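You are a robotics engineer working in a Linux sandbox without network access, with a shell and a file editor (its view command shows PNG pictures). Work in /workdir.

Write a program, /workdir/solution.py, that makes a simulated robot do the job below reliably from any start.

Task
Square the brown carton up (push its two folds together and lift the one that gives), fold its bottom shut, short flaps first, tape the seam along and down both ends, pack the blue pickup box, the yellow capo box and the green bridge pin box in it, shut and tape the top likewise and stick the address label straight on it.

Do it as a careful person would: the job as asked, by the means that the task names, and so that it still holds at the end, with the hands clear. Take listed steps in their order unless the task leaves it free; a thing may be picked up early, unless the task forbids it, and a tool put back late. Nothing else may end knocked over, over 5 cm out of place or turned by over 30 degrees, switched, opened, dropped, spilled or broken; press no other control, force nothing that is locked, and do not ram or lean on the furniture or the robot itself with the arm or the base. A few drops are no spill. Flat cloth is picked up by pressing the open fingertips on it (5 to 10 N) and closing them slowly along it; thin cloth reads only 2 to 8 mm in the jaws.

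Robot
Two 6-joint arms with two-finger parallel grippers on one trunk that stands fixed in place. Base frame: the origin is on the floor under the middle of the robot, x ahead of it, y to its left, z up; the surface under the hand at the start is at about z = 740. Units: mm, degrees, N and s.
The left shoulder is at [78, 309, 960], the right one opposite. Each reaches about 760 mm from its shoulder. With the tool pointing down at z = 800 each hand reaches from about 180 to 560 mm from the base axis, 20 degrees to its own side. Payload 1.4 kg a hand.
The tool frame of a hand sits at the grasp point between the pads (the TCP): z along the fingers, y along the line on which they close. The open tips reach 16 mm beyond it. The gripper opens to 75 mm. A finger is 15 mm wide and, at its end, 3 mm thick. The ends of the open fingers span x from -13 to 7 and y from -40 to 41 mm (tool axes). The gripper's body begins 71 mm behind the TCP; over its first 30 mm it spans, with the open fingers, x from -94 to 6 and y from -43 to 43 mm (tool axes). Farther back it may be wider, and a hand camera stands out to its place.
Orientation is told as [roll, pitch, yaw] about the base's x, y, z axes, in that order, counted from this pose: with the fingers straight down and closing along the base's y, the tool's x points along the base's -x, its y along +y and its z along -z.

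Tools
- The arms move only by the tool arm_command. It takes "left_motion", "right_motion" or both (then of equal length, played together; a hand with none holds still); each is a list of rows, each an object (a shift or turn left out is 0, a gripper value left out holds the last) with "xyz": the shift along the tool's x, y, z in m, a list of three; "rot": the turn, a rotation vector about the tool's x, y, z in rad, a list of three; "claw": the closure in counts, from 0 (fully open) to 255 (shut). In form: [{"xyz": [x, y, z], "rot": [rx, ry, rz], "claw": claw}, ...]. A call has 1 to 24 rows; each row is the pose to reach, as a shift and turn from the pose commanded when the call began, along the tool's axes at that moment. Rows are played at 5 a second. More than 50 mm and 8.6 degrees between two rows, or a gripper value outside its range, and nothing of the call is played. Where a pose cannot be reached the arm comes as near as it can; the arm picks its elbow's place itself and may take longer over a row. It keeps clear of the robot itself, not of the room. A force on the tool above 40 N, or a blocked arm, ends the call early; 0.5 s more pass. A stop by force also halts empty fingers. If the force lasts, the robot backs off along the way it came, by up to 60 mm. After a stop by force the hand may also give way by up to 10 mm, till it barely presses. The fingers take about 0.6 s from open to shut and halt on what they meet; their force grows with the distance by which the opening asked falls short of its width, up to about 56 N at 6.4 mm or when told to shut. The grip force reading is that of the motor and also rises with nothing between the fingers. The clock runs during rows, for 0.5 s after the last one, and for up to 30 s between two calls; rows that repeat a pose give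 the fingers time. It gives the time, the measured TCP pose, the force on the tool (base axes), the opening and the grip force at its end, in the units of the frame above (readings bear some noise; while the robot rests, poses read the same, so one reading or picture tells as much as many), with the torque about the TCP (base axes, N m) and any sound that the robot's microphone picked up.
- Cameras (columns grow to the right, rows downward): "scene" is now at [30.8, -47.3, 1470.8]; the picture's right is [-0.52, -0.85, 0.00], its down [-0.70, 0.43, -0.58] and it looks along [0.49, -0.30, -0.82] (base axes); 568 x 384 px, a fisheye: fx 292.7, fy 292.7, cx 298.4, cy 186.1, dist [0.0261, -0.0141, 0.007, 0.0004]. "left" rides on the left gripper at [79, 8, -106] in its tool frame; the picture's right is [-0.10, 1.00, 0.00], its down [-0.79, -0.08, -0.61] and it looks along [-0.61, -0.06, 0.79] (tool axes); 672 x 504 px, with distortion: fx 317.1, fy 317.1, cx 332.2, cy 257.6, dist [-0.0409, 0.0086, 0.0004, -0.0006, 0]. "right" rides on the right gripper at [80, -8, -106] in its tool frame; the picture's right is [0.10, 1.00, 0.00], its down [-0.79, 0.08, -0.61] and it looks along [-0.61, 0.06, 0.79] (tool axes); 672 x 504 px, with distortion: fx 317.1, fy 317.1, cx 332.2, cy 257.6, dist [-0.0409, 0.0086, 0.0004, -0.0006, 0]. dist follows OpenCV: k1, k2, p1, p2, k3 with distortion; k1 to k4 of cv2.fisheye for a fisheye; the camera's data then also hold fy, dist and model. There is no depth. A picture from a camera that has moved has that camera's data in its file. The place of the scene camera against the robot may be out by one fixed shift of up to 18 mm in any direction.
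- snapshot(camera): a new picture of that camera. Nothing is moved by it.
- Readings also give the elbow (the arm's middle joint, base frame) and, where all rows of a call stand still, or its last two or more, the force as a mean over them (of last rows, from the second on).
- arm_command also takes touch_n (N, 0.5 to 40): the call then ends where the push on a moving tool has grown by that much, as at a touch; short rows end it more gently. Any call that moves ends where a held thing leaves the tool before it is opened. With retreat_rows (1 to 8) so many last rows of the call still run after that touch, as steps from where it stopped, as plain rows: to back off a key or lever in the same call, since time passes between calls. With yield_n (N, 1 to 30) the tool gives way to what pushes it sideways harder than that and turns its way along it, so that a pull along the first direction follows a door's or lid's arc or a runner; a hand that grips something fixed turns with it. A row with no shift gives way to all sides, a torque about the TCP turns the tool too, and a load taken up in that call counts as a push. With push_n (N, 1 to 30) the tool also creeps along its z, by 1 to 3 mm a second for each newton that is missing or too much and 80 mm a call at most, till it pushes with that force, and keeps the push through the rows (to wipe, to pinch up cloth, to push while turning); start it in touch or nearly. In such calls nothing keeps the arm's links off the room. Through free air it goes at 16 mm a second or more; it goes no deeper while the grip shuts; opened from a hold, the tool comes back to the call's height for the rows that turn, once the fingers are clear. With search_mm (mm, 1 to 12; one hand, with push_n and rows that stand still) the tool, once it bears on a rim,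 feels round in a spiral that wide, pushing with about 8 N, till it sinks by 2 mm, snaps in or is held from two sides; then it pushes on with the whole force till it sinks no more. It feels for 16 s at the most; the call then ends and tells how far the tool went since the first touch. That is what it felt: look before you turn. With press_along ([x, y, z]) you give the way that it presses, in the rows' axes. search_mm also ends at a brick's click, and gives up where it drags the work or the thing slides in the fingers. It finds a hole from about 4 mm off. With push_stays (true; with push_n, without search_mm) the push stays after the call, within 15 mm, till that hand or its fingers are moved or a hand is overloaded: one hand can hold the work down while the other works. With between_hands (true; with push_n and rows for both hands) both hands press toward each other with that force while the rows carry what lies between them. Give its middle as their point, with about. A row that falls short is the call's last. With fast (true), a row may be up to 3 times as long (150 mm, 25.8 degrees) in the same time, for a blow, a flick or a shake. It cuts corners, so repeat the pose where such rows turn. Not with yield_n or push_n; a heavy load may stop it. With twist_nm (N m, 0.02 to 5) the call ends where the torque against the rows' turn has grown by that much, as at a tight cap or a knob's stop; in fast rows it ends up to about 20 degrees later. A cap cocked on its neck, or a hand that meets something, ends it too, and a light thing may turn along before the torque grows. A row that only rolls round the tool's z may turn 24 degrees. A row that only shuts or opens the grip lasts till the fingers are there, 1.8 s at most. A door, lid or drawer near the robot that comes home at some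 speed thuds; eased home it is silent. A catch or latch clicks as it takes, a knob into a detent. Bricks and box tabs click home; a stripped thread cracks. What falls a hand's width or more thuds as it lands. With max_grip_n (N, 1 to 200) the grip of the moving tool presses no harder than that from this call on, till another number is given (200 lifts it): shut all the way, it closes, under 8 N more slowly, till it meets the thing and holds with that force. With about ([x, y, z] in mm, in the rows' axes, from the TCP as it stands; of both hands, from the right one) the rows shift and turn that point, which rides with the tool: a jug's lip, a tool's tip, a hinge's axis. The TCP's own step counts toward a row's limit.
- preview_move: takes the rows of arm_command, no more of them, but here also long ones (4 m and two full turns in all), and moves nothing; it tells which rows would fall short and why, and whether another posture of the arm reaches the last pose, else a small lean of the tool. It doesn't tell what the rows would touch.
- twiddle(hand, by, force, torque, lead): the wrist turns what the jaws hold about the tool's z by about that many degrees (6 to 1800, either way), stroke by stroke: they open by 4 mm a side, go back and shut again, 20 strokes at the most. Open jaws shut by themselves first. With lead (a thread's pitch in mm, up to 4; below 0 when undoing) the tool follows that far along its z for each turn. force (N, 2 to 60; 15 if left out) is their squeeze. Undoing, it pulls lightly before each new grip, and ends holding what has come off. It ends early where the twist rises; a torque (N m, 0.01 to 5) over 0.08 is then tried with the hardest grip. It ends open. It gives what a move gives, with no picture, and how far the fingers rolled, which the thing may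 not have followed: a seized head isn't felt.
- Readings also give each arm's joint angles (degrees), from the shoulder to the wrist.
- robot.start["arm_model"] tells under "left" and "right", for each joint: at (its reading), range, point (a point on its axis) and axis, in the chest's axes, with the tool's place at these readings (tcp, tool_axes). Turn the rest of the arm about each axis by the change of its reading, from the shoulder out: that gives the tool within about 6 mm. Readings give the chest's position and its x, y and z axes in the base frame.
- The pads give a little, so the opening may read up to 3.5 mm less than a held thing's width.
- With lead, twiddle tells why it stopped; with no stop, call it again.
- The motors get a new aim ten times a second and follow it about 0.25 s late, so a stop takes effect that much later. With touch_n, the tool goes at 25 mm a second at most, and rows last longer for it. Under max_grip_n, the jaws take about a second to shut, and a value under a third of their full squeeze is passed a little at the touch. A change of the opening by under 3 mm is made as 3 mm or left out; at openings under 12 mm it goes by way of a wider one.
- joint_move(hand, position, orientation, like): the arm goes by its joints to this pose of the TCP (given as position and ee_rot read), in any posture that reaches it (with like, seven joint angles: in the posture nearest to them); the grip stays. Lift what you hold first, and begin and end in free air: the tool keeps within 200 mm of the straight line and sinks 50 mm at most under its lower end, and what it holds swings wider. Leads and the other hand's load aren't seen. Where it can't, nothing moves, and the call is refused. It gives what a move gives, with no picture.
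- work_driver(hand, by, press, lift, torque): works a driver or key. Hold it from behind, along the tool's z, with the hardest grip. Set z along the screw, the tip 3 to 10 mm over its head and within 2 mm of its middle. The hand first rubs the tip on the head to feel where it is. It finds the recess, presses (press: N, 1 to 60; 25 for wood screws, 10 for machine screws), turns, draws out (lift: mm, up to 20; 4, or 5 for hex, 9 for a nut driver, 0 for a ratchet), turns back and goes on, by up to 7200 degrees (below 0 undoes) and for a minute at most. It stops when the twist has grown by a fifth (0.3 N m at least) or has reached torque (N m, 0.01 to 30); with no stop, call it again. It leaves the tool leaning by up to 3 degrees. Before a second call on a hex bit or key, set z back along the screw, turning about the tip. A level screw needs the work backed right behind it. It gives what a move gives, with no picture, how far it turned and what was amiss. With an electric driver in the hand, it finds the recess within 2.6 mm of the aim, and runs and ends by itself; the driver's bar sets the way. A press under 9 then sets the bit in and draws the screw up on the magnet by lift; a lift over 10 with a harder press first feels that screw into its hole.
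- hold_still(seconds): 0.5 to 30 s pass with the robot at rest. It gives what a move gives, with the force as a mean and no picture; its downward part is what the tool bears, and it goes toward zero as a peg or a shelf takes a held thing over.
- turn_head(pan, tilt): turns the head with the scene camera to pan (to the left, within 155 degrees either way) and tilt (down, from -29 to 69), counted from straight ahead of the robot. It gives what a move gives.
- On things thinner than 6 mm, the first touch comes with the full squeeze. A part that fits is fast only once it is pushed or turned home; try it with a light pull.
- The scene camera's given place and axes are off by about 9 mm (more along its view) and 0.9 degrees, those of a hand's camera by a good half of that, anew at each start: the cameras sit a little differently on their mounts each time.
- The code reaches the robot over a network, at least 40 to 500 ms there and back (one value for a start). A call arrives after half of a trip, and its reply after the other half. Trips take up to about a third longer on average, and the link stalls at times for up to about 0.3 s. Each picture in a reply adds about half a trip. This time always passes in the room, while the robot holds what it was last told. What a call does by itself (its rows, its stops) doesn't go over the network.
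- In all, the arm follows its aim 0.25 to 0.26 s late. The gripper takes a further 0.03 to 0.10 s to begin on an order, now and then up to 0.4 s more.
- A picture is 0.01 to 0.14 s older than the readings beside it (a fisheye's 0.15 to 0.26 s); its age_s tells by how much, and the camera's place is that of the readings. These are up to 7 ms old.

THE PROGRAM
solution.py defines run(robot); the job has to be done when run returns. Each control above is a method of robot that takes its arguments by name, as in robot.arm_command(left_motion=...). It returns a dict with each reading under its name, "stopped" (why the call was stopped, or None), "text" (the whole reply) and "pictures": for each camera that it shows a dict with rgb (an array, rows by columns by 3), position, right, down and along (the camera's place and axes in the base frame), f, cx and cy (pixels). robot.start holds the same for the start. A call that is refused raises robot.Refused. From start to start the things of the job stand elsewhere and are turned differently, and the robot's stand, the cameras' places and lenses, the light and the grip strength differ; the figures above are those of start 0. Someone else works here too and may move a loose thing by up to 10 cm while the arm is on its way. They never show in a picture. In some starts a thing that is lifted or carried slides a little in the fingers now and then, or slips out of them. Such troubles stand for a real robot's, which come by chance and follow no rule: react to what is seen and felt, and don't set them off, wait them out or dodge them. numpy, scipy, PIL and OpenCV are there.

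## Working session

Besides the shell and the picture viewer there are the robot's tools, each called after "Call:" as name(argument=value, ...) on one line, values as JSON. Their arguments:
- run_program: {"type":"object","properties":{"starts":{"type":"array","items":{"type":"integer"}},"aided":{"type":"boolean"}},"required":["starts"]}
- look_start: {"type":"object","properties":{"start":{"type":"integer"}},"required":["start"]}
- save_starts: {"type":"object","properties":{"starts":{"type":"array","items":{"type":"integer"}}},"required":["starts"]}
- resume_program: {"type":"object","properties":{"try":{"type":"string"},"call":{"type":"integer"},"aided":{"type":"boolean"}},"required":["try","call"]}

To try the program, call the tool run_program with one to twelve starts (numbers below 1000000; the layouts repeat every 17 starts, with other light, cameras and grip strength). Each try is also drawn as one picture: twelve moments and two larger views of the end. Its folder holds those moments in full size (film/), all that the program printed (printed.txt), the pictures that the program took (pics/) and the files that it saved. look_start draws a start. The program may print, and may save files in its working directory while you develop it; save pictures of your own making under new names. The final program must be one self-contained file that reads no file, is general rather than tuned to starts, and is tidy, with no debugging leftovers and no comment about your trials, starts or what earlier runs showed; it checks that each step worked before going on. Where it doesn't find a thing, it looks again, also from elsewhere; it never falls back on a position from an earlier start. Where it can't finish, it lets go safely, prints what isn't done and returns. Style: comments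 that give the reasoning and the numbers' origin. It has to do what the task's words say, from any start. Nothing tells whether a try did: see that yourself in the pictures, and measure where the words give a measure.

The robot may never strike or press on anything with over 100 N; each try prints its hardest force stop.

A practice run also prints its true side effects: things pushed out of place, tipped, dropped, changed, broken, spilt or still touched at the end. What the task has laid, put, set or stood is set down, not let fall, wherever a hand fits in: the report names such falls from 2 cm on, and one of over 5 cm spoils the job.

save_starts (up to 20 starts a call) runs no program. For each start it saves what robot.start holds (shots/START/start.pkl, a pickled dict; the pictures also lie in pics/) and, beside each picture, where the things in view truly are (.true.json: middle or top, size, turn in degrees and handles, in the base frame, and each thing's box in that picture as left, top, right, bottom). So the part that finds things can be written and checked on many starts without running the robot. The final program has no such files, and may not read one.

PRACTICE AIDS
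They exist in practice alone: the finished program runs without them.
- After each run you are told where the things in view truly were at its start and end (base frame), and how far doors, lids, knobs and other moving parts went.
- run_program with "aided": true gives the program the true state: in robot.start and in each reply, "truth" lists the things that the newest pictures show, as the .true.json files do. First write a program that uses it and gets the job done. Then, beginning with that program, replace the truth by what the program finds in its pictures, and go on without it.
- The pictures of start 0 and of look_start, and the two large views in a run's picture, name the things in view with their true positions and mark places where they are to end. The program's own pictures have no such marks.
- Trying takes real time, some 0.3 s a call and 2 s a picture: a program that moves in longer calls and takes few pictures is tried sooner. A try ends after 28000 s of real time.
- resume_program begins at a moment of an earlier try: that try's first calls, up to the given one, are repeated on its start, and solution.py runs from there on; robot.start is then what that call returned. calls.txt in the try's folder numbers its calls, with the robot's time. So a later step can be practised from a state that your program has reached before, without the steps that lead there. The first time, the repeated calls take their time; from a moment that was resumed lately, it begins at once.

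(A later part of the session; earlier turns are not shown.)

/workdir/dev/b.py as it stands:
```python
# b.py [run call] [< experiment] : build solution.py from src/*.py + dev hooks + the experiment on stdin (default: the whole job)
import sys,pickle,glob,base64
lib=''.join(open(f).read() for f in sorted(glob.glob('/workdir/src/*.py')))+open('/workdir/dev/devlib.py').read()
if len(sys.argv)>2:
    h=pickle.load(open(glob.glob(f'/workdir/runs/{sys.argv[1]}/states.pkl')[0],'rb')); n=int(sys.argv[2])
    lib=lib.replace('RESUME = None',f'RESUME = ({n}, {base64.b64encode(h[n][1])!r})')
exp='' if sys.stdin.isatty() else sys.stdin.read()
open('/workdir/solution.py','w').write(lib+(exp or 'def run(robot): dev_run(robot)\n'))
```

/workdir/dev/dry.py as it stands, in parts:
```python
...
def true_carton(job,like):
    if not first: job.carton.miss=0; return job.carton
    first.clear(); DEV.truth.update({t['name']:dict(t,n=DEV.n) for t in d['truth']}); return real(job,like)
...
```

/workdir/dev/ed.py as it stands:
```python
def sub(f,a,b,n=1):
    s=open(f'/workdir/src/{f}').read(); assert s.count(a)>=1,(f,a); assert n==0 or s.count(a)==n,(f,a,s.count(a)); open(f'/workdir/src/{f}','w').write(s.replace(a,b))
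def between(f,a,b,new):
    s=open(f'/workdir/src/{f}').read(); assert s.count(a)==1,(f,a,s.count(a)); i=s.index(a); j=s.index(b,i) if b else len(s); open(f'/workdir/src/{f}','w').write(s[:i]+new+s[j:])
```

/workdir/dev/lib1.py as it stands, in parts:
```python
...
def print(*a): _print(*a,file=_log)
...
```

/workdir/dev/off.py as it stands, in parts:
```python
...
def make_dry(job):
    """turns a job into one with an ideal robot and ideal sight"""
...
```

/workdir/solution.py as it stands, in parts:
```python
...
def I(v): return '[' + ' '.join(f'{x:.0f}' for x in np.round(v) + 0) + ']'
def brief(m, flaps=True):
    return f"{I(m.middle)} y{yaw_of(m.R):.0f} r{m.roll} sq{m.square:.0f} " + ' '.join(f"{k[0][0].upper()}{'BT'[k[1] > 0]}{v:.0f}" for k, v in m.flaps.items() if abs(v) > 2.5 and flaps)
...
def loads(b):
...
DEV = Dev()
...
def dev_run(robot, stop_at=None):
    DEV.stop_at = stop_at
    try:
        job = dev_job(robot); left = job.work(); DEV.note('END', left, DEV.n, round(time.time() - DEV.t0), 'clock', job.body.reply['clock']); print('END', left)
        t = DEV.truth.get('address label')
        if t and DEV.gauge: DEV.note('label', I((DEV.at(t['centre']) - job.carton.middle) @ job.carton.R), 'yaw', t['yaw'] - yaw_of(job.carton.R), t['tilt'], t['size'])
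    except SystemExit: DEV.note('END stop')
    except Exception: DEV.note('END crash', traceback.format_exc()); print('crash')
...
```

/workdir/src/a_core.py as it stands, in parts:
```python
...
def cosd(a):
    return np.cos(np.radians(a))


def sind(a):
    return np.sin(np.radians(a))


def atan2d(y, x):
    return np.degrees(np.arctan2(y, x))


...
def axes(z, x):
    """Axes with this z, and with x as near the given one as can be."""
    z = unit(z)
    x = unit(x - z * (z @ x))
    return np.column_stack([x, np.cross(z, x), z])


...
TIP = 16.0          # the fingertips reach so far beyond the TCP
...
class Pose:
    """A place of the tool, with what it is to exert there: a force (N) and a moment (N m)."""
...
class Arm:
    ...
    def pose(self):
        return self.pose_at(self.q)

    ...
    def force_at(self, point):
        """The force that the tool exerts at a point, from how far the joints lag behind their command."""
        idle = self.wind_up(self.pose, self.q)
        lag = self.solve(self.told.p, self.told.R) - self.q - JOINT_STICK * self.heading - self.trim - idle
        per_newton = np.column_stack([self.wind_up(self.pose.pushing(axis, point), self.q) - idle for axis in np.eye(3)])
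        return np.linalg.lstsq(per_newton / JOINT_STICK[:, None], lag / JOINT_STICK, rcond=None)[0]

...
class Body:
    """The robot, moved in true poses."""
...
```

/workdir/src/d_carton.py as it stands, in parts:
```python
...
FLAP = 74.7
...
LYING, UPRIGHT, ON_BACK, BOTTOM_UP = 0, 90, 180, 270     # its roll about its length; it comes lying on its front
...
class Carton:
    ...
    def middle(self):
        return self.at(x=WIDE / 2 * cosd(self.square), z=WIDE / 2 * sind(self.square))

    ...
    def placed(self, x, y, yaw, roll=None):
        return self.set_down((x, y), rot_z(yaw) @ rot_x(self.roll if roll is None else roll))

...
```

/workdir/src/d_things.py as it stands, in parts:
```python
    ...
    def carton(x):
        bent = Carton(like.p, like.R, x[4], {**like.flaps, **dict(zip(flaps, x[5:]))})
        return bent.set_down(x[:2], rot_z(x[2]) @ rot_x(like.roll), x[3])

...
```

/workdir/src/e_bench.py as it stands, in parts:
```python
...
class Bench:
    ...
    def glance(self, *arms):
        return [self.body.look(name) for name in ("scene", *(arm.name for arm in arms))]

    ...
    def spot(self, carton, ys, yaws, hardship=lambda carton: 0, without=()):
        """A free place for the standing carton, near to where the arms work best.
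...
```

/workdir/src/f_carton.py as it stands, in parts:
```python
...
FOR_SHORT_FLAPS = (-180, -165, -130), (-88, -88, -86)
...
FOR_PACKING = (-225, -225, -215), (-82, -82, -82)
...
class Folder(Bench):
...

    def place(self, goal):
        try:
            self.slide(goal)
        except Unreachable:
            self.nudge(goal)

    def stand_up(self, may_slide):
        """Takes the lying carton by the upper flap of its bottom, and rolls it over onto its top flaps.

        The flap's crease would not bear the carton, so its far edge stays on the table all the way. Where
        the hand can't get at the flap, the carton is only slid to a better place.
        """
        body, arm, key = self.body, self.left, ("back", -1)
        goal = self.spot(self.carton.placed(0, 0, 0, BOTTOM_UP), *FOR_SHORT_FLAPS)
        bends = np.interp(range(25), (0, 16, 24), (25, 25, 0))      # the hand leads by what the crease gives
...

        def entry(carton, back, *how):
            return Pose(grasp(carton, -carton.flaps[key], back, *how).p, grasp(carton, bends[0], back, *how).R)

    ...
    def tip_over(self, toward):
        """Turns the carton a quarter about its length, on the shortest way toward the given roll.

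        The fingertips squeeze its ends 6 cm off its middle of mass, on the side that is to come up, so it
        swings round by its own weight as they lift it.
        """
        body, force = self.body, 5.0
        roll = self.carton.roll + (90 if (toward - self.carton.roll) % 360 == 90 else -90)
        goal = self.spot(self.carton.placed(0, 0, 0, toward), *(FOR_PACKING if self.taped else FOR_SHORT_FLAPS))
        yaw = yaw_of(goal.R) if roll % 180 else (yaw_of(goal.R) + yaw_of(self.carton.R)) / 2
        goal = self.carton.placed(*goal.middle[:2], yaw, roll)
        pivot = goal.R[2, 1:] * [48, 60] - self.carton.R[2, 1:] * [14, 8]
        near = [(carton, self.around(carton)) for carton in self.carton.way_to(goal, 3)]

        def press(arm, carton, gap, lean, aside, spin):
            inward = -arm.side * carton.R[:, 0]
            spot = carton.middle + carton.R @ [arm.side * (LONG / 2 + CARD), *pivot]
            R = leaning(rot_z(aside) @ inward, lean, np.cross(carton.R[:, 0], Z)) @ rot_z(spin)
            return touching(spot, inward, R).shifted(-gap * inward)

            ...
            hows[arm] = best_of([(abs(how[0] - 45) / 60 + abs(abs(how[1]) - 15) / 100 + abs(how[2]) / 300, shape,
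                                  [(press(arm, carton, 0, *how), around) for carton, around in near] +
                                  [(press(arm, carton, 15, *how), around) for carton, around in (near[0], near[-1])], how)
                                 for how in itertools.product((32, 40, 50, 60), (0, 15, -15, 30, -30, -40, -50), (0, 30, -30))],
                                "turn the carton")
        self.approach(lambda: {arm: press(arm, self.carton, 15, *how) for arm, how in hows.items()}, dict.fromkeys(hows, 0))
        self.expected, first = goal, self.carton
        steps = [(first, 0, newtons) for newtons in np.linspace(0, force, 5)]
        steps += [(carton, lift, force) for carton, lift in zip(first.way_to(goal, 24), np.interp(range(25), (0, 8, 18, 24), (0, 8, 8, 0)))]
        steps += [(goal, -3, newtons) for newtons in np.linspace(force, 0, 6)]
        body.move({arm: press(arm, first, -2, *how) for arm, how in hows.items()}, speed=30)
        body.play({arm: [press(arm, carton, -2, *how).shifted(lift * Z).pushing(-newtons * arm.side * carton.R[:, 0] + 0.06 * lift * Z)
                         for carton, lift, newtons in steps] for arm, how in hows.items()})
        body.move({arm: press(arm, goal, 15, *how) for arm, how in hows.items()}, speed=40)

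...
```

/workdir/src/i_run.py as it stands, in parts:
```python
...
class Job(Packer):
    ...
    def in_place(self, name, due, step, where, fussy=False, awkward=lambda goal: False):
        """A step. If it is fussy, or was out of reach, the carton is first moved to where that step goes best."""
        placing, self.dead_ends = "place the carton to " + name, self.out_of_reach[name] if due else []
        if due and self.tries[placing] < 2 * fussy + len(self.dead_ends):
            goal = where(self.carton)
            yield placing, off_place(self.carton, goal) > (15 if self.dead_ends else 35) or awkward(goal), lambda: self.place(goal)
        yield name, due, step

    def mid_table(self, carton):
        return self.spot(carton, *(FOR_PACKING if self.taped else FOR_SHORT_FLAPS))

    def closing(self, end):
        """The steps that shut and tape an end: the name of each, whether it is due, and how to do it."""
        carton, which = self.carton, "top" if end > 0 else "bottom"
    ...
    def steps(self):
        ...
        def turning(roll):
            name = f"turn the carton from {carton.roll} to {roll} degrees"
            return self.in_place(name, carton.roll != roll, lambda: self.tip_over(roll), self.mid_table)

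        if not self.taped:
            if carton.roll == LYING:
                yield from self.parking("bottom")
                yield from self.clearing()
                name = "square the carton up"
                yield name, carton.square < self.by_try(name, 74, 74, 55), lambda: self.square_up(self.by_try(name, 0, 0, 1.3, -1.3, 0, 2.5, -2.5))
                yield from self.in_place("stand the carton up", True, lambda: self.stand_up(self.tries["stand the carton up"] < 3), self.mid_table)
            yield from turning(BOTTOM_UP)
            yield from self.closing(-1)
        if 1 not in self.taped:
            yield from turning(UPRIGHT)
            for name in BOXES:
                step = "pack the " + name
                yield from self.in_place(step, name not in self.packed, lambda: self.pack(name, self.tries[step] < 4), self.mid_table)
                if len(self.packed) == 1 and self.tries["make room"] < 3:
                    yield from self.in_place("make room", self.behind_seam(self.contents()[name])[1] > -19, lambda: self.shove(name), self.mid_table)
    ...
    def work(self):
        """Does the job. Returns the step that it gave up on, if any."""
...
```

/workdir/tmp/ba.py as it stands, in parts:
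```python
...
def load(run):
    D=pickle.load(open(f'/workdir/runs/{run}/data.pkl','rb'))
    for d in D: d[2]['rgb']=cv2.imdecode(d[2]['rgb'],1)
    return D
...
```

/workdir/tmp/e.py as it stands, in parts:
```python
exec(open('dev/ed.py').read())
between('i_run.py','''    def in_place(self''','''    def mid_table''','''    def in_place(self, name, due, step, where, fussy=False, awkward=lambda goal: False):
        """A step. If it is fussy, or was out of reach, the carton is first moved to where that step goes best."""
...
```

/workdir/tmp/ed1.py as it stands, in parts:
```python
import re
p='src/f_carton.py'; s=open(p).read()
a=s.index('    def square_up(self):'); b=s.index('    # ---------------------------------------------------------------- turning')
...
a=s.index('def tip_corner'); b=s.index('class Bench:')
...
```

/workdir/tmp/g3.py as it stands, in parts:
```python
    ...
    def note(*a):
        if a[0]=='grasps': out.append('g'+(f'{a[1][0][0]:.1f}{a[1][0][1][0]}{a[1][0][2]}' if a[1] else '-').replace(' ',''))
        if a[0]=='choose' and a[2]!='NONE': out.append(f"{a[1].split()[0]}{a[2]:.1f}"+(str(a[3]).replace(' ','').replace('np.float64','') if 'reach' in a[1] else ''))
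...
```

```bash
cd /workdir && cat > tmp/e1.py <<'EOF'
exec(open('dev/ed.py').read())
between('f_carton.py', '    def stand_up(self, may_slide):', '        def entry(carton, back, *how):', '''    def stand_up(self, roll, may_slide):
        """Takes the lying carton by its upper flap on the robot's side, and rolls it over until that end is up.

        The hand leads by 25 degrees, which the flap's crease gives: so the carton's far edge stays on the table.
        Where the hand can't get at the flap, the carton is only slid to a better place.
        """
        body, arm = self.body, self.left
        key = ("front", 1) if roll == UPRIGHT else ("back", -1)
        goal = self.mid_table(self.carton.placed(0, 0, 0, roll))
        bends = np.interp(range(25), (0, 16, 24), (25, 25, 0))

        def grasp(carton, bend, back, slant, along):
            flap, u = carton.flap(*key, -bend), carton.R[:, 0]
            inward = -key[1] * flap.R[:, 1]
            return Pose(flap.p + along * u + (18 - FLAP / 2 - 40 * back) * inward - back * 10 * u,
                        axes(cosd(slant) * u + sind(slant) * inward, inward))

''')
sub('f_carton.py', '''        The fingertips squeeze its ends 6 cm off its middle of mass, on the side that is to come up, so it
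        swings round by its own weight as they lift it.
''', '''        The fingertips squeeze its ends off its middle of mass, on the side that is to come up, so it swings
        round by its own weight as they lift it. Meanwhile they creep up the walls by some 15 mm; they start
        twice as far from the corner. A harder squeeze would make the soft arms dodge sideways.
''')
sub('f_carton.py', 'goal = self.spot(self.carton.placed(0, 0, 0, toward), *(FOR_PACKING if self.taped else FOR_SHORT_FLAPS))', 'goal = self.mid_table(self.carton.placed(0, 0, 0, toward))')
sub('f_carton.py', 'pivot = goal.R[2, 1:] * [48, 60] - self.carton.R[2, 1:] * [14, 8]', 'pivot = 46 * goal.R[2, 1:] - self.carton.R[2, 1:] * [3, 8]')
sub('f_carton.py', '(0, 8, 18, 24), (0, 8, 8, 0))', '(0, 9, 16, 24), (0, 14, 14, 0))')
sub('f_carton.py', '0.06 * lift * Z', 'lift / 28 * Z')
sub('f_carton.py', '''    def place(self, goal):
''', '''    def mid_table(self, carton):
        return self.spot(carton, *(FOR_PACKING if self.taped else FOR_SHORT_FLAPS))

    def place(self, goal):
''')
sub('i_run.py', '''    def mid_table(self, carton):
        return self.spot(carton, *(FOR_PACKING if self.taped else FOR_SHORT_FLAPS))

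''', '')
sub('i_run.py', '''            return self.in_place(name, carton.roll != roll, lambda: self.tip_over(roll), self.mid_table)

''', '''            by_flap = carton.roll == (roll + 90) % 360 and not (self.taped and self.tries[name] > 3)
            return self.in_place(name, carton.roll != roll, lambda: self.stand_up(roll, self.tries[name] < 3) if by_flap else self.tip_over(roll),
                                 self.mid_table)

        name = "move the carton away from the table's edge"
        brink = carton.square > 45 and carton.middle[0] < self.front + 45
        yield name, brink and self.tries[name] < 4, lambda: self.place(self.mid_table(carton))
''')
sub('i_run.py', '''                yield from self.in_place("stand the carton up", True, lambda: self.stand_up(self.tries["stand the carton up"] < 3), self.mid_table)
''', '')
EOF
python3 tmp/e1.py && cat dev/ed.py && cat tmp/g1.py && cat dev/dryall.sh && cat tmp/dry.py && sed -n '/def stand_up/,/def tip_over/p' src/f_carton.py | head -30
```

```text
def sub(f,a,b,n=1):
    s=open(f'/workdir/src/{f}').read(); assert s.count(a)>=1,(f,a); assert n==0 or s.count(a)==n,(f,a,s.count(a)); open(f'/workdir/src/{f}','w').write(s.replace(a,b))
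def between(f,a,b,new):
    s=open(f'/workdir/src/{f}').read(); assert s.count(a)==1,(f,a,s.count(a)); i=s.index(a); j=s.index(b,i) if b else len(s); open(f'/workdir/src/{f}','w').write(s[:i]+new+s[j:])
# dry run from a saved step of a real run: g1.py run call [steps]
from off import *
run,call=sys.argv[1],int(sys.argv[2]); most=int(sys.argv[3]) if len(sys.argv)>3 else 3
name,st=pickle.load(open(f'/workdir/runs/{run}/states.pkl','rb'))[call]
job=make_dry(loads(st)['job']); n=[0]; t0=time.time()
def step(j,name):
    n[0]+=1; print('==',name,j.tries[name],round(time.time()-t0),'gun',I(j.gun.p+j.gun.R@GUN_MIDDLE),round(yaw_of(j.gun.R)),{k[0]:I(b.p) for k,b in j.boxes.items()})
    if n[0]>most: raise SystemExit
DEV.step=step
note=DEV.note; DEV.note=lambda *a: None if str(a[0]).strip() in ('dry spot',) or (a[0]=='route' and a[2]==0 and not job.right.weight) or str(a[0]).startswith('  ') else note(*a)
print(job.work())
export OMP_NUM_THREADS=1 OPENBLAS_NUM_THREADS=1; cd /workdir
(timeout 570 dev/py tmp/dry.py 0 1 2 3 4 5 6 7 16 > tmp/d0.txt 2>&1 & timeout 570 dev/py tmp/dry.py 8 9 10 11 12 13 14 15 > tmp/d1.txt 2>&1; wait); cat tmp/d0.txt tmp/d1.txt | grep -v letting | paste -s -d,
for n in $(seq 0 16); do grep -B1 TROUBLE tmp/dry$n.txt | grep -v '^--' | head -2 | sed "s/^/$n: /" | cut -c1-200; done
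# dry run of the whole job on layouts; draws tmp/plan{n}.png
from off import *
def draw(im,blocks,col,th=1):
    for b in blocks:
        P=b.skin()[:,:2]; cv2.polylines(im,[cv2.convexHull(np.c_[(400-P[:,1])*.36,(820-P[:,0])*.36].astype(np.int32))],True,col,th,cv2.LINE_AA)
for n in map(int,sys.argv[1:]):
    job=make_dry(loads(open(f'/workdir/tmp/job{n}.pkl','rb').read())['job'])
    f=open(f'/workdir/tmp/dry{n}.txt','w',buffering=1); DEV.note=lambda *a:print(*a,file=f)
    t0=DEV.t0=time.time(); DEV.states={}; im=np.full((260,430,3),255,np.uint8); cv2.putText(im,str(n),(4,250),0,.7,(0,0,0),2)
    draw(im,job.things()+job.neighbours()[:2]+[Block([job.front+280,job.border-408,0],np.eye(3),[560,816,1])],(0,0,0)); draw(im,job.carton.blocks(),(190,190,190))
    def step(j,name):
        DEV.note(f'== {name} #{j.tries[name]} ({time.time()-t0:.0f} s) {brief(j.carton,False)}')
        col=next((c for k,c in (('fold the left b',(0,160,0)),('fold the back',(255,0,0)),('tape the',(0,0,255)),('stand',(0,160,255))) if name.startswith(k)),None)
        if col: draw(im,[j.carton.wall(s) for s in Carton.SIDES],col)
        if 'tape the' in name: draw(im,gun_blocks(j.gun),(200,0,200))
        if j.tries[name]>4: raise SystemExit
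    DEV.step=step
    try: r=job.work()
    except SystemExit: r='stuck'
    except Exception: r='crash'; DEV.note(traceback.format_exc())
    DEV.note('END',r,job.body.robot.rows); print(n,r,round(time.time()-t0),job.body.robot.rows,flush=True); cv2.imwrite(f'/workdir/tmp/plan{n}.png',im)
    def stand_up(self, roll, may_slide):
        """Takes the lying carton by its upper flap on the robot's side, and rolls it over until that end is up.

        The hand leads by 25 degrees, which the flap's crease gives: so the carton's far edge stays on the table.
        Where the hand can't get at the flap, the carton is only slid to a better place.
        """
        body, arm = self.body, self.left
        key = ("front", 1) if roll == UPRIGHT else ("back", -1)
        goal = self.mid_table(self.carton.placed(0, 0, 0, roll))
        bends = np.interp(range(25), (0, 16, 24), (25, 25, 0))

        def grasp(carton, bend, back, slant, along):
            flap, u = carton.flap(*key, -bend), carton.R[:, 0]
            inward = -key[1] * flap.R[:, 1]
            return Pose(flap.p + along * u + (18 - FLAP / 2 - 40 * back) * inward - back * 10 * u,
                        axes(cosd(slant) * u + sind(slant) * inward, inward))

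        def entry(carton, back, *how):
            return Pose(grasp(carton, -carton.flaps[key], back, *how).p, grasp(carton, bends[0], back, *how).R)

        options, shape, things = [], self.shape(arm, 30), self.things()
        places = [self.carton.placed(goal.middle[0] + dx, goal.middle[1] + dy, yaw)
                  for dx in (-25, 0, 25) for dy in (-20, 15) for yaw in (-108, -98, -88)] if may_slide else []
        for first in [self.carton] + places:
            way = first.way_to(goal, 6)
            near = [self.around(carton, [key]) for carton in way]
            cost = off_place(first, self.carton) / 2000 + 0.3 * (first is not self.carton)
            cost += np.linalg.norm((first.middle - goal.middle)[:2]) / 400
            cost += max(0, 10 - min(room_between(carton.blocks(), things) for carton in way)) / 8
            for how in itertools.product((22, 30, 40, 50), (0, -20, -40)):
```

```bash
cd /workdir && cat > tmp/g2.py <<'EOF'
# dry run of a few steps from the first saved step whose name matches: g2.py pattern steps runs...
from off import *
import glob
pat,most=sys.argv[1],int(sys.argv[2])
for d in sorted(sum((glob.glob(f'/workdir/runs/{p}') for p in sys.argv[3:]),[])):
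    S=[st for n,(name,st) in sorted(pickle.load(open(d+'/states.pkl','rb')).items()) if pat in name]
    if not S: continue
    job=make_dry(loads(S[0])['job']); n=[0]; t0=time.time(); out=[]
    def step(j,name):
        n[0]+=1; out.append(f'\n   == {name} {brief(j.carton,False)}')
        if n[0]>most or 'pack' in name and 'pack' not in pat: raise SystemExit
    DEV.step=step
    DEV.note=lambda *a: out.append(' '.join(map(str,a))[:150]) if a[0]=='choose' or 'TROUBLE' in a else None
    try: job.work()
    except SystemExit: pass
    print(d[14:],'front',job.front,round(time.time()-t0),*out,flush=True)
EOF
export OMP_NUM_THREADS=1 OPENBLAS_NUM_THREADS=1; (dev/py tmp/g2.py "turn the" 6 '107_start*' > tmp/o1.txt 2>&1 & dev/py tmp/g2.py "turn the" 6 '106_start*' > tmp/o2.txt 2>&1; wait); cat tmp/o1.txt tmp/o2.txt | grep -v letting | sed 's/turn the carton from//; s/choose turn the carton/T/g; s/choose stand the carton up/S/; s/ degrees//'
```

```text
Traceback (most recent call last):
  File "/workdir/tmp/g2.py", line 14, in <module>
    try: job.work()
         ~~~~~~~~^^
  File "<string>", line 2953, in work
  File "<string>", line 2869, in <lambda>
  File "<string>", line 1976, in tip_over
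  File "/workdir/dev/off.py", line 50, in approach
    def approach(poses,widths,recheck=None): job.travel(poses(),widths,exact=False)
                                             ~~~~~~~~~~^^^^^^^^^^^^^^^^^^^^^^^^^^^^
  File "<string>", line 1500, in travel
  File "<string>", line 1492, in way
  File "<string>", line 841, in route
  File "/workdir/tmp/g2.py", line 13, in <lambda>
    DEV.note=lambda *a: out.append(' '.join(map(str,a))[:150]) if a[0]=='choose' or 'TROUBLE' in a else None
                                                                                    ^^^^^^^^^^^^^^
ValueError: The truth value of an array with more than one element is ambiguous. Use a.any() or a.all()
Traceback (most recent call last):
  File "/workdir/tmp/g2.py", line 14, in <module>
    try: job.work()
         ~~~~~~~~^^
  File "<string>", line 2953, in work
  File "<string>", line 2838, in <lambda>
  File "<string>", line 1892, in place
  File "<string>", line 1839, in slide
  File "/workdir/dev/off.py", line 50, in approach
    def approach(poses,widths,recheck=None): job.travel(poses(),widths,exact=False)
                                             ~~~~~~~~~~^^^^^^^^^^^^^^^^^^^^^^^^^^^^
  File "<string>", line 1500, in travel
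  File "<string>", line 1492, in way
  File "<string>", line 841, in route
  File "/workdir/tmp/g2.py", line 13, in <lambda>
    DEV.note=lambda *a: out.append(' '.join(map(str,a))[:150]) if a[0]=='choose' or 'TROUBLE' in a else None
                                                                                    ^^^^^^^^^^^^^^
ValueError: The truth value of an array with more than one element is ambiguous. Use a.any() or a.all()
```

```bash
cd /workdir && sed -i "s/or 'TROUBLE' in a else/or 'TROUBLE' in str(a[:2]) else/" tmp/g2.py
export OMP_NUM_THREADS=1 OPENBLAS_NUM_THREADS=1; (dev/py tmp/g2.py "turn the" 6 '107_start*' > tmp/o1.txt 2>&1 & dev/py tmp/g2.py "turn the" 6 '106_start*' > tmp/o2.txt 2>&1; wait); cat tmp/o1.txt tmp/o2.txt | grep -v letting | sed 's/turn the carton from//; s/choose turn the carton/T/g; s/choose stand the carton up/S/; s/ degrees//' | cut -c1-200 | grep -v "pack the"
```

```text
107_start55 front 238.0 3 
   ==  270 to 90 [422 -222 866] y-56 r270 sq87  T 0.87 [40, 15, 0]  T 1.0 [50, -50, 0]  
   ==  180 to 90 [405 -225 822] y-69 r180 sq87  S 1.0 [30, -20]  choose slide the carton 0.97 [40, 0, 0.5, 0]  choose slide the carton 1.0 [32, -15, 1, 0]  
   ==  180 to 90 [405 -210 822] y-108 r180 sq87  S 1.0 [30, -20]  
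107_start63 front 293.0 4 
   ==  270 to 90 [443 -224 866] y-51 r270 sq88  T 0.83 [50, -15, 0]  T 0.8 [50, -50, -30]  
   ==  180 to 90 [417 -224 823] y-66 r180 sq88  S 1.0 [30, -20]  choose slide the carton 1.0 [40, 15, 0.5, 0]  choose slide the carton 1.0 [32, -15, 1, 0]  
   ==  180 to 90 [417 -209 823] y-108 r180 sq88  S 1.0 [30, -20]  
107_start66 front 283.0 4 
   ==  270 to 90 [455 -221 867] y-43 r270 sq88  T 0.88 [40, -15, 0]  T -0.03 [40, -50, -30] station 0/6 room 8 q[-14 53 54 80 52 -89] gap -4 to 17 [537 -297 865] by [-20 20 -27 0] 
   ==  180 to 90 [417 -224 822] y-63 r180 sq88  S 1.0 [30, -20]  choose slide the carton 1.0 [40, 0, 0.5, 0]  choose slide the carton 1.0 [32, -15, 1, 0]  
   ==  180 to 90 [417 -209 822] y-98 r180 sq88  S 1.0 [30, -20]  
107_start68 front 193.0 4 
   ==  270 to 90 [432 -222 867] y-56 r270 sq87  T 0.87 [40, 15, 0]  T 1.0 [50, -50, 0]  
   ==  180 to 90 [417 -224 823] y-69 r180 sq87  S 1.0 [30, -20]  choose slide the carton 1.0 [40, 0, 0.5, 0]  choose slide the carton 1.0 [32, -15, 1, 0]  
   ==  180 to 90 [417 -209 823] y-98 r180 sq87  S 1.0 [30, -20]  
107_start69 front 138.0 4 
   ==  270 to 90 [414 -236 866] y-57 r270 sq87  T 0.83 [50, -15, 0]  T 1.0 [50, -50, 0]  
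   ==  180 to 90 [417 -224 822] y-70 r180 sq87  S 1.0 [30, -20]  choose slide the carton -0.44 [32, 0, 0, 0] station 0/9 room 53 q[38 55 73 30 65 42] gap -6 to 19 [378 -119 822] by [-6 -33 -82 14] cho
   ==  180 to 90 [417 -209 822] y-108 r180 sq87  S 1.0 [30, -20]  
107_start75 front 348.0 7 
   ==  270 to 90 [512 -167 866] y-40 r270 sq88  T 0.82 [40, 15, 0]  T -4.54 [32, -50, -30] station 4/6 room -9 q[-4 71 11 93 60 -81] gap 5 to 17 [598 -238 865] by [-48 20 -27 0] 0 TROUBLE no way to tu
   == place the carton to  270 to 90 [512 -167 866] y-40 r270 sq88  choose slide the carton 1.0 [32, 0, 1, 0]  choose slide the carton -1.38 [62, -45, 0, -45] station 7/9 room -3 q[-13 79 17 77 30 -40
   ==  270 to 90 [467 -220 865] y-41 r270 sq88  T 0.82 [40, 15, 0]  T -3.17 [32, -50, -30] station 4/6 room -6 q[-11 67 25 94 60 -87] gap 5 to 17 [551 -294 865] by [-48 20 -27 0] 0 TROUBLE no way to t
   == place the carton to  270 to 90 [467 -220 865] y-41 r270 sq88  choose slide the carton 1.0 [32, 0, 1, 0]  choose slide the carton 0.85 [40, -45, 0, 45]  
   ==  270 to 90 [441 -220 865] y-82 r270 sq88  T 0.82 [40, 15, 0]  T 1.0 [40, -30, 0]  
   ==  180 to 90 [441 -220 823] y-82 r180 sq88  S 0.8 [30, -40]  
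107_start78 front 343.0 2 
   ==  270 to 90 [473 -188 867] y-53 r270 sq87  T 0.87 [40, 15, 0]  T 1.0 [50, -50, 0]  
   ==  180 to 90 [441 -220 823] y-67 r180 sq87  S 0.67 [22, -20]  
107_start81 front 283.0 3 
   ==  270 to 90 [431 -223 866] y-53 r270 sq88  T 0.83 [40, 15, 0]  T 1.0 [50, -50, 0]  
   ==  180 to 90 [417 -224 818] y-68 r180 sq88  S 1.0 [30, -20]  choose slide the carton 1.0 [40, 15, 1, 0]  choose slide the carton 0.89 [32, 0, 1, 0]  
   ==  180 to 90 [417 -209 818] y-108 r180 sq88  S 1.0 [30, -20]  
106_start48 front 238.0 5 
   ==  270 to 90 [463 -218 866] y-38 r270 sq87  T 0.82 [50, -15, 0]  T -1.01 [32, -50, -30] station 4/6 room -2 q[-11 63 33 90 60 -92] gap 5 to 17 [550 -288 865] by [-48 20 -27 0] 0 TROUBLE no way to 
   == place the carton to  270 to 90 [463 -218 866] y-38 r270 sq87  choose slide the carton 1.0 [32, 0, 1, 0]  choose slide the carton 0.88 [40, -45, 0, 45]  
   ==  270 to 90 [417 -224 865] y-82 r270 sq87  T 0.86 [40, 15, 0]  T 1.0 [40, -15, 0]  
   ==  180 to 90 [417 -224 818] y-82 r180 sq87  S 1.0 [30, -20]  choose slide the carton 1.0 [40, 15, 0.5, 0]  choose slide the carton 1.0 [32, 0, 1, 0]  
   ==  180 to 90 [417 -209 818] y-108 r180 sq87  S 1.0 [30, -20]  
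106_start49 front 278.0 3 
   ==  270 to 90 [433 -222 866] y-54 r270 sq87  T 0.89 [50, 15, 0]  T 1.0 [50, -50, 0]  
   ==  180 to 90 [417 -224 818] y-68 r180 sq87  S 1.0 [30, -20]  choose slide the carton 1.0 [40, 15, 0.5, 0]  choose slide the carton 1.0 [32, -15, 1, 0]  
   ==  180 to 90 [417 -209 818] y-108 r180 sq87  S 1.0 [30, -20]  
106_start50 front 283.0 3 
   ==  270 to 90 [431 -222 867] y-56 r270 sq86  T 0.85 [50, 15, 0]  T 1.0 [40, -40, 0]  
   ==  180 to 90 [417 -224 823] y-69 r180 sq86  S 1.0 [30, -20]  choose slide the carton 1.0 [40, 0, 0.5, 0]  choose slide the carton 1.0 [32, 0, 1, 0]  
   ==  180 to 90 [417 -209 823] y-98 r180 sq86  S 1.0 [30, -20]  
106_start52 front 133.0 4 
   ==  270 to 90 [415 -237 867] y-58 r270 sq89  T 0.91 [40, -15, 0]  T 1.0 [50, -50, 0]  
   ==  180 to 90 [417 -224 822] y-70 r180 sq89  S 1.0 [30, -20]  choose slide the carton -0.43 [32, 0, 0.5, 0] station 7/9 room 65 q[38 49 87 19 69 53] gap -6 to 8 [490 49 812] by [-82 33 -82 14] choo
   ==  180 to 90 [417 -209 822] y-98 r180 sq89  S 1.0 [30, -20]  
106_start53 front 293.0 3 
   ==  270 to 90 [427 -223 868] y-55 r270 sq88  T 0.83 [40, 15, 0]  T 1.0 [50, -50, 0]  
   ==  180 to 90 [417 -224 818] y-69 r180 sq88  S 1.0 [30, -20]  choose slide the carton 1.0 [40, 15, 0.5, 0]  choose slide the carton 1.0 [32, -15, 1, 0]  
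   ==  180 to 90 [417 -209 818] y-108 r180 sq88  S 1.0 [30, -20]  
106_start59 front 128.0 4 
   ==  270 to 90 [393 -272 867] y-62 r270 sq87  T 0.91 [50, 15, 0]  T 1.0 [40, -40, 0]  
   ==  180 to 90 [405 -225 821] y-72 r180 sq87  S 1.0 [30, -20]  choose slide the carton 0.22 [50, 30, 0, 45] station 8/9 room 68 q[36 50 92 -11 71 31] gap -2 to 8 [529 27 812] by [-44 33 -82 14] choo
   ==  180 to 90 [405 -210 821] y-108 r180 sq87  S 1.0 [30, -20]  
106_start62 front 188.0 3 
   ==  270 to 90 [429 -223 868] y-56 r270 sq86  T 0.83 [50, 15, 0]  T 1.0 [40, -50, 0]  
   ==  180 to 90 [417 -224 823] y-69 r180 sq86  S 1.0 [30, -20]  choose slide the carton 1.0 [40, 0, 1, 0]  choose slide the carton 0.89 [32, 0, 1, 0]  
   ==  180 to 90 [417 -209 823] y-98 r180 sq86  S 1.0 [30, -20]  
106_start77 front 133.0 4 
   ==  270 to 90 [385 -293 867] y-65 r270 sq89  T 0.9 [40, -15, 0]  T 0.97 [40, -40, 0]  
   ==  180 to 90 [381 -225 818] y-74 r180 sq89  S 1.0 [30, -20]  choose slide the carton 0.74 [50, 30, 0, 45]  choose slide the carton 1.0 [32, 0, 1, 0]  
   ==  180 to 90 [406 -210 818] y-108 r180 sq89  S 1.0 [30, -20]  
```

```bash
cd /workdir && cat > tmp/t1.py <<'EOF'
from off import *
import glob,off
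for run in ('107_start68','107_start69','106_start59'):
    S=[st for n,(name,st) in sorted(pickle.load(open(f'/workdir/runs/{run}/states.pkl','rb')).items()) if 'turn the' in name]
    print(run)
    for x in (400,420,440):
      for yaw in (-69,-80,-90,-98):
        job=make_dry(loads(S[1])['job']); job.carton=job.carton.placed(x,-220,yaw); out=[]
        DEV.note=lambda *a: out.append(' '.join(map(str,a[2:]))[:130]) if a[0]=='choose' else None
        try: job.stand_up(90,False)
        except Trouble as t: pass
        print(x,yaw,*out)
EOF
export OMP_NUM_THREADS=1 OPENBLAS_NUM_THREADS=1; dev/py tmp/t1.py
```

```text
107_start68
400 -69 -3.51 [40, 0] station 0/10 room 39 q[84 53 82 -17 139 -50] gap -21 to 2 [0 0 1000] by 10 deck -8
400 -80 -6.43 [50, -20] station 0/10 room 41 q[84 43 99 -19 137 -50] gap -16 to 2 [0 0 1000] by 10 deck -12
400 -90 -6.86 [22, -20] station 0/10 room 25 q[73 35 131 -63 92 -65] gap -5 to 1 [20 0 790] by [-80 -48 -62 0] deck -13
400 -98 -1.06 [22, -40] station 0/10 room 19 q[65 31 140 -69 77 -68] gap 1 to 1 [20 0 790] by [-80 -48 -62 0] deck -3
420 -69 -0.63 [30, 0] station 0/10 room 50 q[81 50 93 -34 128 -57] gap -7 to 2 [0 0 1000] by 10 deck -2
420 -80 -2.27 [30, 0] station 0/10 room 43 q[78 42 110 -45 114 -61] gap 2 to 1 [20 0 790] by [-82 -33 -82 14] deck -6
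420 -90 0.33 [22, -20] 
420 -98 1.0 [30, -20] 
440 -69 0.51 [30, -20] 
440 -80 1.0 [30, -20] 
440 -90 1.0 [30, -20] 
440 -98 1.0 [30, -20] 
107_start69
400 -69 -2.75 [40, 0] station 2/10 room -5 q[44 68 15 49 61 -29] gap 23 to 26 [402 -114 877] by [84 0 -116 20]
400 -80 -3.36 [40, -20] station 0/10 room 50 q[84 39 108 -37 128 -59] gap -6 to 1 [20 0 790] by [-44 -33 -82 14] deck -7
400 -90 -3.55 [40, -20] station 0/10 room 41 q[80 33 122 -47 116 -64] gap -3 to 1 [20 0 790] by [-44 -33 -82 14] deck -4
400 -98 -2.4 [22, -40] station 0/10 room 17 q[67 29 141 -71 78 -70] gap 3 to 1 [20 0 790] by [-80 -48 -62 0] deck -0
420 -69 0.32 [30, 0] 
420 -80 -0.63 [30, 0] station 0/10 room 41 q[79 41 109 -47 115 -64] gap 5 to 1 [20 0 790] by [-82 -33 -82 14] deck 3
420 -90 0.29 [22, -20] station 0/10 room 23 q[71 34 129 -65 90 -68] gap 5 to 1 [20 0 790] by [-82 -33 -82 14] deck 3
420 -98 1.0 [30, -20] 
440 -69 1.0 [30, -20] 
440 -80 1.0 [30, -20] 
440 -90 1.0 [30, -20] 
440 -98 1.0 [30, -20] 
106_start59
400 -69 -1.58 [30, 0] station 0/10 room 47 q[84 49 93 -37 131 -55] gap -12 to 2 [0 0 1000] by 10 deck -4
400 -80 -1.57 [22, 0] station 0/10 room 30 q[79 41 115 -58 108 -61] gap -5 to 1 [20 0 790] by [-44 -33 -82 14] deck -4
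400 -90 -0.77 [40, -20] station 0/10 room 39 q[80 33 122 -49 116 -60] gap -4 to 1 [20 0 790] by [-44 -33 -82 14] deck -2
400 -98 -0.41 [22, -40] station 0/10 room 15 q[66 30 141 -73 78 -66] gap 1 to 1 [20 0 790] by [-80 -48 -62 0] deck 4
420 -69 0.58 [22, -20] 
420 -80 0.47 [30, -20] 
420 -90 0.91 [30, -20] 
420 -98 1.0 [30, -20] 
440 -69 1.0 [30, -20] 
440 -80 1.0 [30, -20] 
440 -90 1.0 [30, -20] 
440 -98 1.0 [30, -20] 
```

```bash
cd /workdir && cat > tmp/e2.py <<'EOF'
exec(open('dev/ed.py').read())
sub('f_carton.py', '''        goal = self.mid_table(self.carton.placed(0, 0, 0, toward))
''', '''        # Lying, it is wanted 45 cm off: then the left hand gets at its near flap without touching the trunk.
        goal = self.spot(self.carton.placed(0, 0, 0, toward), *FOR_PACKING, lambda there: (roll != toward) * max(0, 450 - there.middle[0]) / 60)
''')
sub('i_run.py', 'not (self.taped and self.tries[name] > 3)', 'not (self.taped and (self.tries[name] > 3 or self.out_of_reach[name]))')
EOF
python3 tmp/e2.py; export OMP_NUM_THREADS=1 OPENBLAS_NUM_THREADS=1; (dev/py tmp/g2.py "turn the" 6 '107_start*' '104_start4[34]' > tmp/o1.txt 2>&1 & dev/py tmp/g2.py "turn the" 6 '106_start*' '105_start6*' > tmp/o2.txt 2>&1; wait); cat tmp/o1.txt tmp/o2.txt | grep -v letting | sed -E 's/turn the carton from//; s/choose turn the carton/T/g; s/choose stand the carton up/S/; s/choose slide the carton/L/g; s/ degrees//; s/ \[[-0-9, .]*,[-0-9, .]*\]//g; s/ sq[0-9]+//; s/station[^T]*//' | cut -c1-120 | grep -v "pack the" | tr '\n' ' ' | sed -E 's/ +/ /g; s/(10[4-7]_start)/\n\1/g'
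```

```text
104_start43 front 138.0 5 == 270 to 90 [376 -288 866] y-68 r270 T 0.84 T 1.0 == 180 to 90 [393 -225 818] y-77 r180 S 0.96 L 0.88 L 1.0 == 180 to 90 [406 -210 818] y-108 r180 S 0.96 
104_start44 front 348.0 2 == 270 to 90 [482 -177 866] y-53 r270 T 1.0 T 1.0 == 180 to 90 [453 -218 819] y-68 r180 S 0.84 
107_start55 front 238.0 2 == 270 to 90 [422 -222 866] y-56 r270 T 0.87 T 1.0 == 180 to 90 [429 -207 822] y-69 r180 S 0.85 
107_start63 front 293.0 5 == 270 to 90 [443 -224 866] y-51 r270 T 0.83 T 0.8 == 180 to 90 [453 -218 823] y-66 r180 S 1.0 
107_start66 front 283.0 4 == 270 to 90 [455 -221 867] y-43 r270 T 0.88 T -0.03 == 180 to 90 [453 -218 822] y-63 r180 S 1.0 
107_start68 front 193.0 2 == 270 to 90 [432 -222 867] y-56 r270 T 0.87 T 1.0 == 180 to 90 [453 -218 823] y-69 r180 S 1.0 
107_start69 front 138.0 2 == 270 to 90 [414 -236 866] y-57 r270 T 0.83 T 1.0 == 180 to 90 [441 -220 822] y-70 r180 S 1.0 
107_start75 front 348.0 7 == 270 to 90 [512 -167 866] y-40 r270 T 0.82 T -4.54 TROUBLE no way to turn the carton == place the carton to 270 to 90 [512 -167 866] y-40 r270 L 1.0 L -1.38 == 270 to 90 [467 -220 865] y-41 r270 T 0.82 T -3.17 TROUBLE no way to turn the carton == place the carton to 270 to 90 [467 -220 865] y-41 r270 L 1.0 L 0.85 == 270 to 90 [441 -220 865] y-82 r270 T 0.82 T 1.0 == 180 to 90 [453 -218 823] y-82 r180 S 0.8 
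107_start78 front 343.0 4 == 270 to 90 [473 -188 867] y-53 r270 T 0.87 T 1.0 == 180 to 90 [453 -218 823] y-67 r180 S 0.67 
107_start81 front 283.0 2 == 270 to 90 [431 -223 866] y-53 r270 T 0.83 T 1.0 == 180 to 90 [453 -218 818] y-68 r180 S 1.0 
105_start60 front 138.0 5 == 270 to 90 [385 -293 866] y-64 r270 T 0.97 T 1.0 == 180 to 90 [393 -225 819] y-75 r180 S 1.0 L 0.98 L 0.95 == 180 to 90 [406 -210 819] y-108 r180 S 1.0 
105_start61 front 343.0 2 == 270 to 90 [492 -182 867] y-51 r270 T 0.89 T 0.93 == 180 to 90 [453 -218 823] y-66 r180 S 0.31 
105_start64 front 283.0 7 == 270 to 90 [474 -214 867] y-32 r270 T 0.79 T -5.83 TROUBLE no way to turn the carton == place the carton to 270 to 90 [474 -214 867] y-32 r270 L 0.85 L -1.7 == 270 to 90 [437 -180 865] y-54 r270 T 0.84 T 1.0 == 180 to 90 [453 -218 818] y-68 r180 S 1.0 
106_start48 front 238.0 4 == 270 to 90 [463 -218 866] y-38 r270 T 0.82 T -1.01 TROUBLE no way to turn the carton == place the carton to 270 to 90 [463 -218 866] y-38 r270 L 1.0 L 0.88 == 270 to 90 [417 -224 865] y-82 r270 T 0.86 T 1.0 == 180 to 90 [453 -218 818] y-82 r180 S 1.0 
106_start49 front 278.0 4 == 270 to 90 [433 -222 866] y-54 r270 T 0.89 T 1.0 == 180 to 90 [453 -218 818] y-68 r180 S 1.0 
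106_start50 front 283.0 2 == 270 to 90 [431 -222 867] y-56 r270 T 0.85 T 0.98 == 180 to 90 [453 -218 823] y-69 r180 S 1.0 
106_start52 front 133.0 2 == 270 to 90 [415 -237 867] y-58 r270 T 0.91 T 1.0 == 180 to 90 [441 -220 822] y-70 r180 S 1.0 
106_start53 front 293.0 2 == 270 to 90 [427 -223 868] y-55 r270 T 0.83 T 1.0 == 180 to 90 [453 -218 818] y-69 r180 S 0.93 
106_start59 front 128.0 5 == 270 to 90 [393 -272 867] y-62 r270 T 0.91 T 1.0 == 180 to 90 [417 -224 821] y-74 r180 S 1.0 L -0.7 == 180 to 90 [430 -210 821] y-88 r180 S 1.0 
106_start62 front 188.0 2 == 270 to 90 [429 -223 868] y-56 r270 T 0.83 T 1.0 == 180 to 90 [453 -218 823] y-69 r180 S 1.0 
106_start77 front 133.0 5 == 270 to 90 [385 -293 867] y-65 r270 T 0.9 T 0.97 == 180 to 90 [393 -225 818] y-76 r180 S 1.0 L 0.88 L 1.0 == 180 to 90 [406 -210 818] y-108 r180 S 1.0 
```

```bash
cd /workdir && cat src/c_plan.py | sed -n '/^def ease/,$p'; cat > tmp/exp_tip.py <<'EOF'
def run(robot):
    play = Body.play
    def report(tag):
        job = DEV.job; body = job.body
        job.glance()
        m = DEV.true_carton(job.expected)
        if m is None: return DEV.note(tag, 'none')
        def tip(a):
            p = a.pose; return I((p.p + TIP * p.R[:, 2] - m.middle) @ m.R)
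        DEV.note('TT', tag, I(m.middle), 'roll', round(atan2d(m.R[2, 1], m.R[2, 2]) % 360), 'tiltx', round(np.degrees(m.R[2, 0])), 'low', round(m.lowest - 740), *[tip(a) + I(a.force_at(a.pose.p + TIP * a.pose.R[:, 2])) for a in body.arms], *[round(v) for k, v in m.flaps.items() if k[1] > 0 and k[0] in ('front', 'back')])
    def chunked(b, paths, widths=None, **o):
        n = max(map(len, paths.values()))
        if (n, len(paths)) not in ((36, 2), (25, 1)) or not list(paths.values())[0][10].force.any(): return play(b, paths, widths, **o)
        for i in range(0, n, 3):
            play(b, {a: p[i:i + 3] for a, p in paths.items()}, widths, **o); report(i + 3)
    Body.play = chunked
    dev_run(robot, lambda j, n: 'pack' in n)
EOF
python3 dev/b.py 107_start78 374 < tmp/exp_tip.py
```

```text
def ease(shape, stations, at_least=-np.inf):
    """How well an arm does at (pose, obstacles) stations: below 0 it can't, and 1 is ample."""
    worst = 1.0
    for pose, obstacles in stations:
        room = shape.arm.room(pose)
        worst = min(worst, room / 12, room / 2)
        if worst > at_least:
            # Since the fingertips touch, 3 mm to spare is the most that a working pose can have.
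            worst = min(worst, obstacles.spare(shape, pose) / 6 + 0.6)
        if worst <= at_least:
            break
    return worst


def easiest(options):
    """Of (cost, shape, stations, answer) options, the one whose ease less its cost is greatest: its ease and answer."""
    score, best = -np.inf, (-np.inf, None)
    for cost, shape, stations, answer in sorted(options, key=lambda option: option[0]):
        if 1 - cost <= score:
            break
        found = ease(shape, stations, score + cost)
        if found - cost > score:
            score, best = found - cost, (found, answer)
            DEV.best = shape, stations, answer  #dev
    return best


def best_of(options, what, least=-0.5):
    found, answer = easiest(options)
    DEV.chose(what, found, 0)  #dev
    if found < least:
        raise Unreachable(f"no way to {what}")
    return answer


def route(shape, obstacles, first, last, preferred=()):
    """Rows for a free way between two poses: the first clear one of the preferred lists of stops, else the shortest one found."""
    arm, chance = shape.arm, np.random.default_rng(0)
    a, b = arm.joints_for(first), arm.joints_for(last)
    ends = [min(obstacles.spare(shape, pose), 14) - 1 for pose in (first, last)]

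    def stop(end, t, wide):
        """A posture near one end, or on the way, and higher up."""
        pose = arm.pose_at(a + t * (b - a)) if end is None else end
        lift = chance.uniform(0, 1.5) * Z - chance.uniform(0, 1) * pose.R[:, 2] + chance.normal(0, 0.3, 3)
        q = arm.joints_for(pose.shifted(wide * lift))
        return np.clip(q + chance.normal(0, wide / 25, 6), JOINT_LOW + 8, JOINT_HIGH - 8)

    ways = [[a, b]]
    for wide in np.repeat([50, 90, 140, 200], 25):
        ways += [[a, stop(None, chance.uniform(0.2, 0.8), wide), b], [a, stop(first, 0, wide), stop(last, 1, wide), b]]
    ways.sort(key=lambda way: np.linalg.norm(np.diff(way, axis=0) * [2, 2, 2, 1, 1, 0.5], axis=1).sum())
    ways = [[a, *map(arm.joints_for, stops), b] for stops in preferred] + ways
    best, pace = (-np.inf, None), 0.7 if arm.weight else 1.0        # a heavy load goes gently
    for way in ways:
        poses = [first] + [Pose(at.p, at.R, last.force, last.moment) for at in map(arm.pose_at, way[1:-1])] + [last]
        rows, worst = [row for p, q in zip(poses, poses[1:]) for row in arm.swing(p, q, pace)], 0.0
        for row in rows[len(rows) // 2:] + rows[:len(rows) // 2]:
            # Near its ends a way can't have more room than they have.
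            want = min(14, *(end + (0.15 - min(end, 0) / 60) * np.linalg.norm(row.p - pose.p)
                             for end, pose in zip(ends, (first, last))))
            worst = min(worst, obstacles.spare(shape, row) - want)
            if worst <= best[0]:
                break
        if worst > best[0]:
            best = (worst, rows)
        if worst == 0:
            break
    DEV.note('route', arm.name, round(best[0], 1), len(best[1]), np.round(ends), [round(obstacles.spare(shape, r)) for r in best[1]] if min(ends) < -6 else '')  #dev
    if best[0] < -22:
        raise Trouble(f"no free way for the {arm.name} arm")
    return best[1]
```

Call:
resume_program(try="runs/107_start78", call=374, aided=true)

```text
start 78: the program ran to its end; ended at 740 s after 83 calls; force stops 0; side effects: none; picture: runs/111_start78/film.png
truly, at the start (base frame, mm): brown carton middle [533.0, -157.0, 742.0], turned -113.0 degrees; blue pickup box middle [406.0, 76.0, 758.0], turned -62.0 degrees; brown carton inside top [492.0, -140.0, 818.0], turned -113.0 degrees; yellow capo box middle [536.0, 53.0, 754.0], turned 124.0 degrees; green bridge pin box middle [639.0, 44.0, 753.0], turned 71.0 degrees; address label middle [728.0, 29.0, 815.0], turned -95.0 degrees; knurled brass nut middle [406.0, 300.0, 756.0], turned -90.0 degrees; brown carton back bottom flap middle [393.0, -261.0, 751.0], turned to 0.0 degrees (shut 90.0, open 0.0); brown carton front bottom flap middle [451.0, -123.0, 742.0], turned to 0.0 degrees (shut 90.0, open 0.0); chrome dome knob middle [460.0, 310.0, 749.0], turned -90.0 degrees; knurled brass nut middle [406.0, 250.0, 756.0], turned -90.0 degrees; brown carton left bottom flap middle [469.0, -92.0, 748.0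], turned to 0.0 degrees (shut 90.0, open 0.0); nut rail middle [406.0, 250.0, 747.0], turned -90.0 degrees; chrome dome knob middle [460.0, 250.0, 749.0], turned -90.0 degrees; new potentiometer middle [513.0, 317.0, 758.0], turned -90.0 degrees; knurled brass nut middle [406.0, 200.0, 756.0], turned -90.0 degrees
truly, at the end (base frame, mm): brown carton middle [521.0, -206.0, 792.0], turned -82.0 degrees; blue pickup box middle [406.0, 76.0, 758.0], turned -62.0 degrees; yellow capo box middle [536.0, 53.0, 754.0], turned 124.0 degrees; green bridge pin box middle [639.0, 44.0, 753.0], turned 71.0 degrees; address label middle [728.0, 29.0, 815.0], turned -95.0 degrees; brown carton back top flap middle [370.0, -232.0, 881.0], turned to 0.5 degrees (shut 90.0, open 0.0); brown carton right top flap middle [462.0, -330.0, 877.0], turned to -0.0 degrees (shut 90.0, open 0.0); brown carton back wall middle [369.0, -232.0, 793.0], turned to 91.6 degrees (shut 90.0, open 0.0); brown carton right wall middle [462.0, -330.0, 792.0], turned to 88.4 degrees (shut 90.0, open 0.0); brown carton front top flap middle [523.0, -205.0, 881.0], turned to -2.6 degrees (shut 90.0, open 0.0); brown carton left top flap middle [429.0, -108.0, 877.0], turned to 0.0 degrees (shut 90.0, open 0.0); knurled brass nut middle [406.0, 200.0, 756.0], turned -90.0 degrees; brown carton right bottom flap middle [455.0, -292.0, 746.0], turned to 89.9 degrees (shut 90.0, open 0.0); knurled brass nut middle [406.0, 250.0, 756.0], turned -90.0 degrees; nut rail middle [406.0, 250.0, 747.0], turned -90.0 degrees; chrome dome knob middle [460.0, 190.0, 749.0], turned -90.0 degrees
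truly, parts that move: brown carton back bottom flap turns from 90 (shut) to 0 (open) degrees: 0 at the start, 0 to 90.2 on the way, 89.9 at the end; brown carton front bottom flap turns from 90 (shut) to 0 (open) degrees: 0 at the start, 0 to 90.3 on the way, 90.2 at the end; brown carton left bottom flap turns from 90 (shut) to 0 (open) degrees: 0 at the start, 0 to 91.8 on the way, 89.9 at the end; brown carton right bottom flap turns from 90 (shut) to 0 (open) degrees: 90 at the start, 89.9 to 90 on the way, 89.9 at the end; brown carton front top flap turns from 90 (shut) to 0 (open) degrees: 1.1 at the start, -15.1 to 1.1 on the way, -2.6 at the end; brown carton right wall turns from 90 (shut) to 0 (open) degrees: 88.4 at the start, 88.4 to 88.4 on the way, 88.4 at the end; brown carton left wall turns from 90 (shut) to 0 (open) degrees: 88.4 at the start, 88.4 to 88.4 on the way, 88.4 at the end; brown carton left top flap turns from 90 (shut) to 0 (open) degrees: -0 at the start, -0 to -0 on the way, 0 at the end
```

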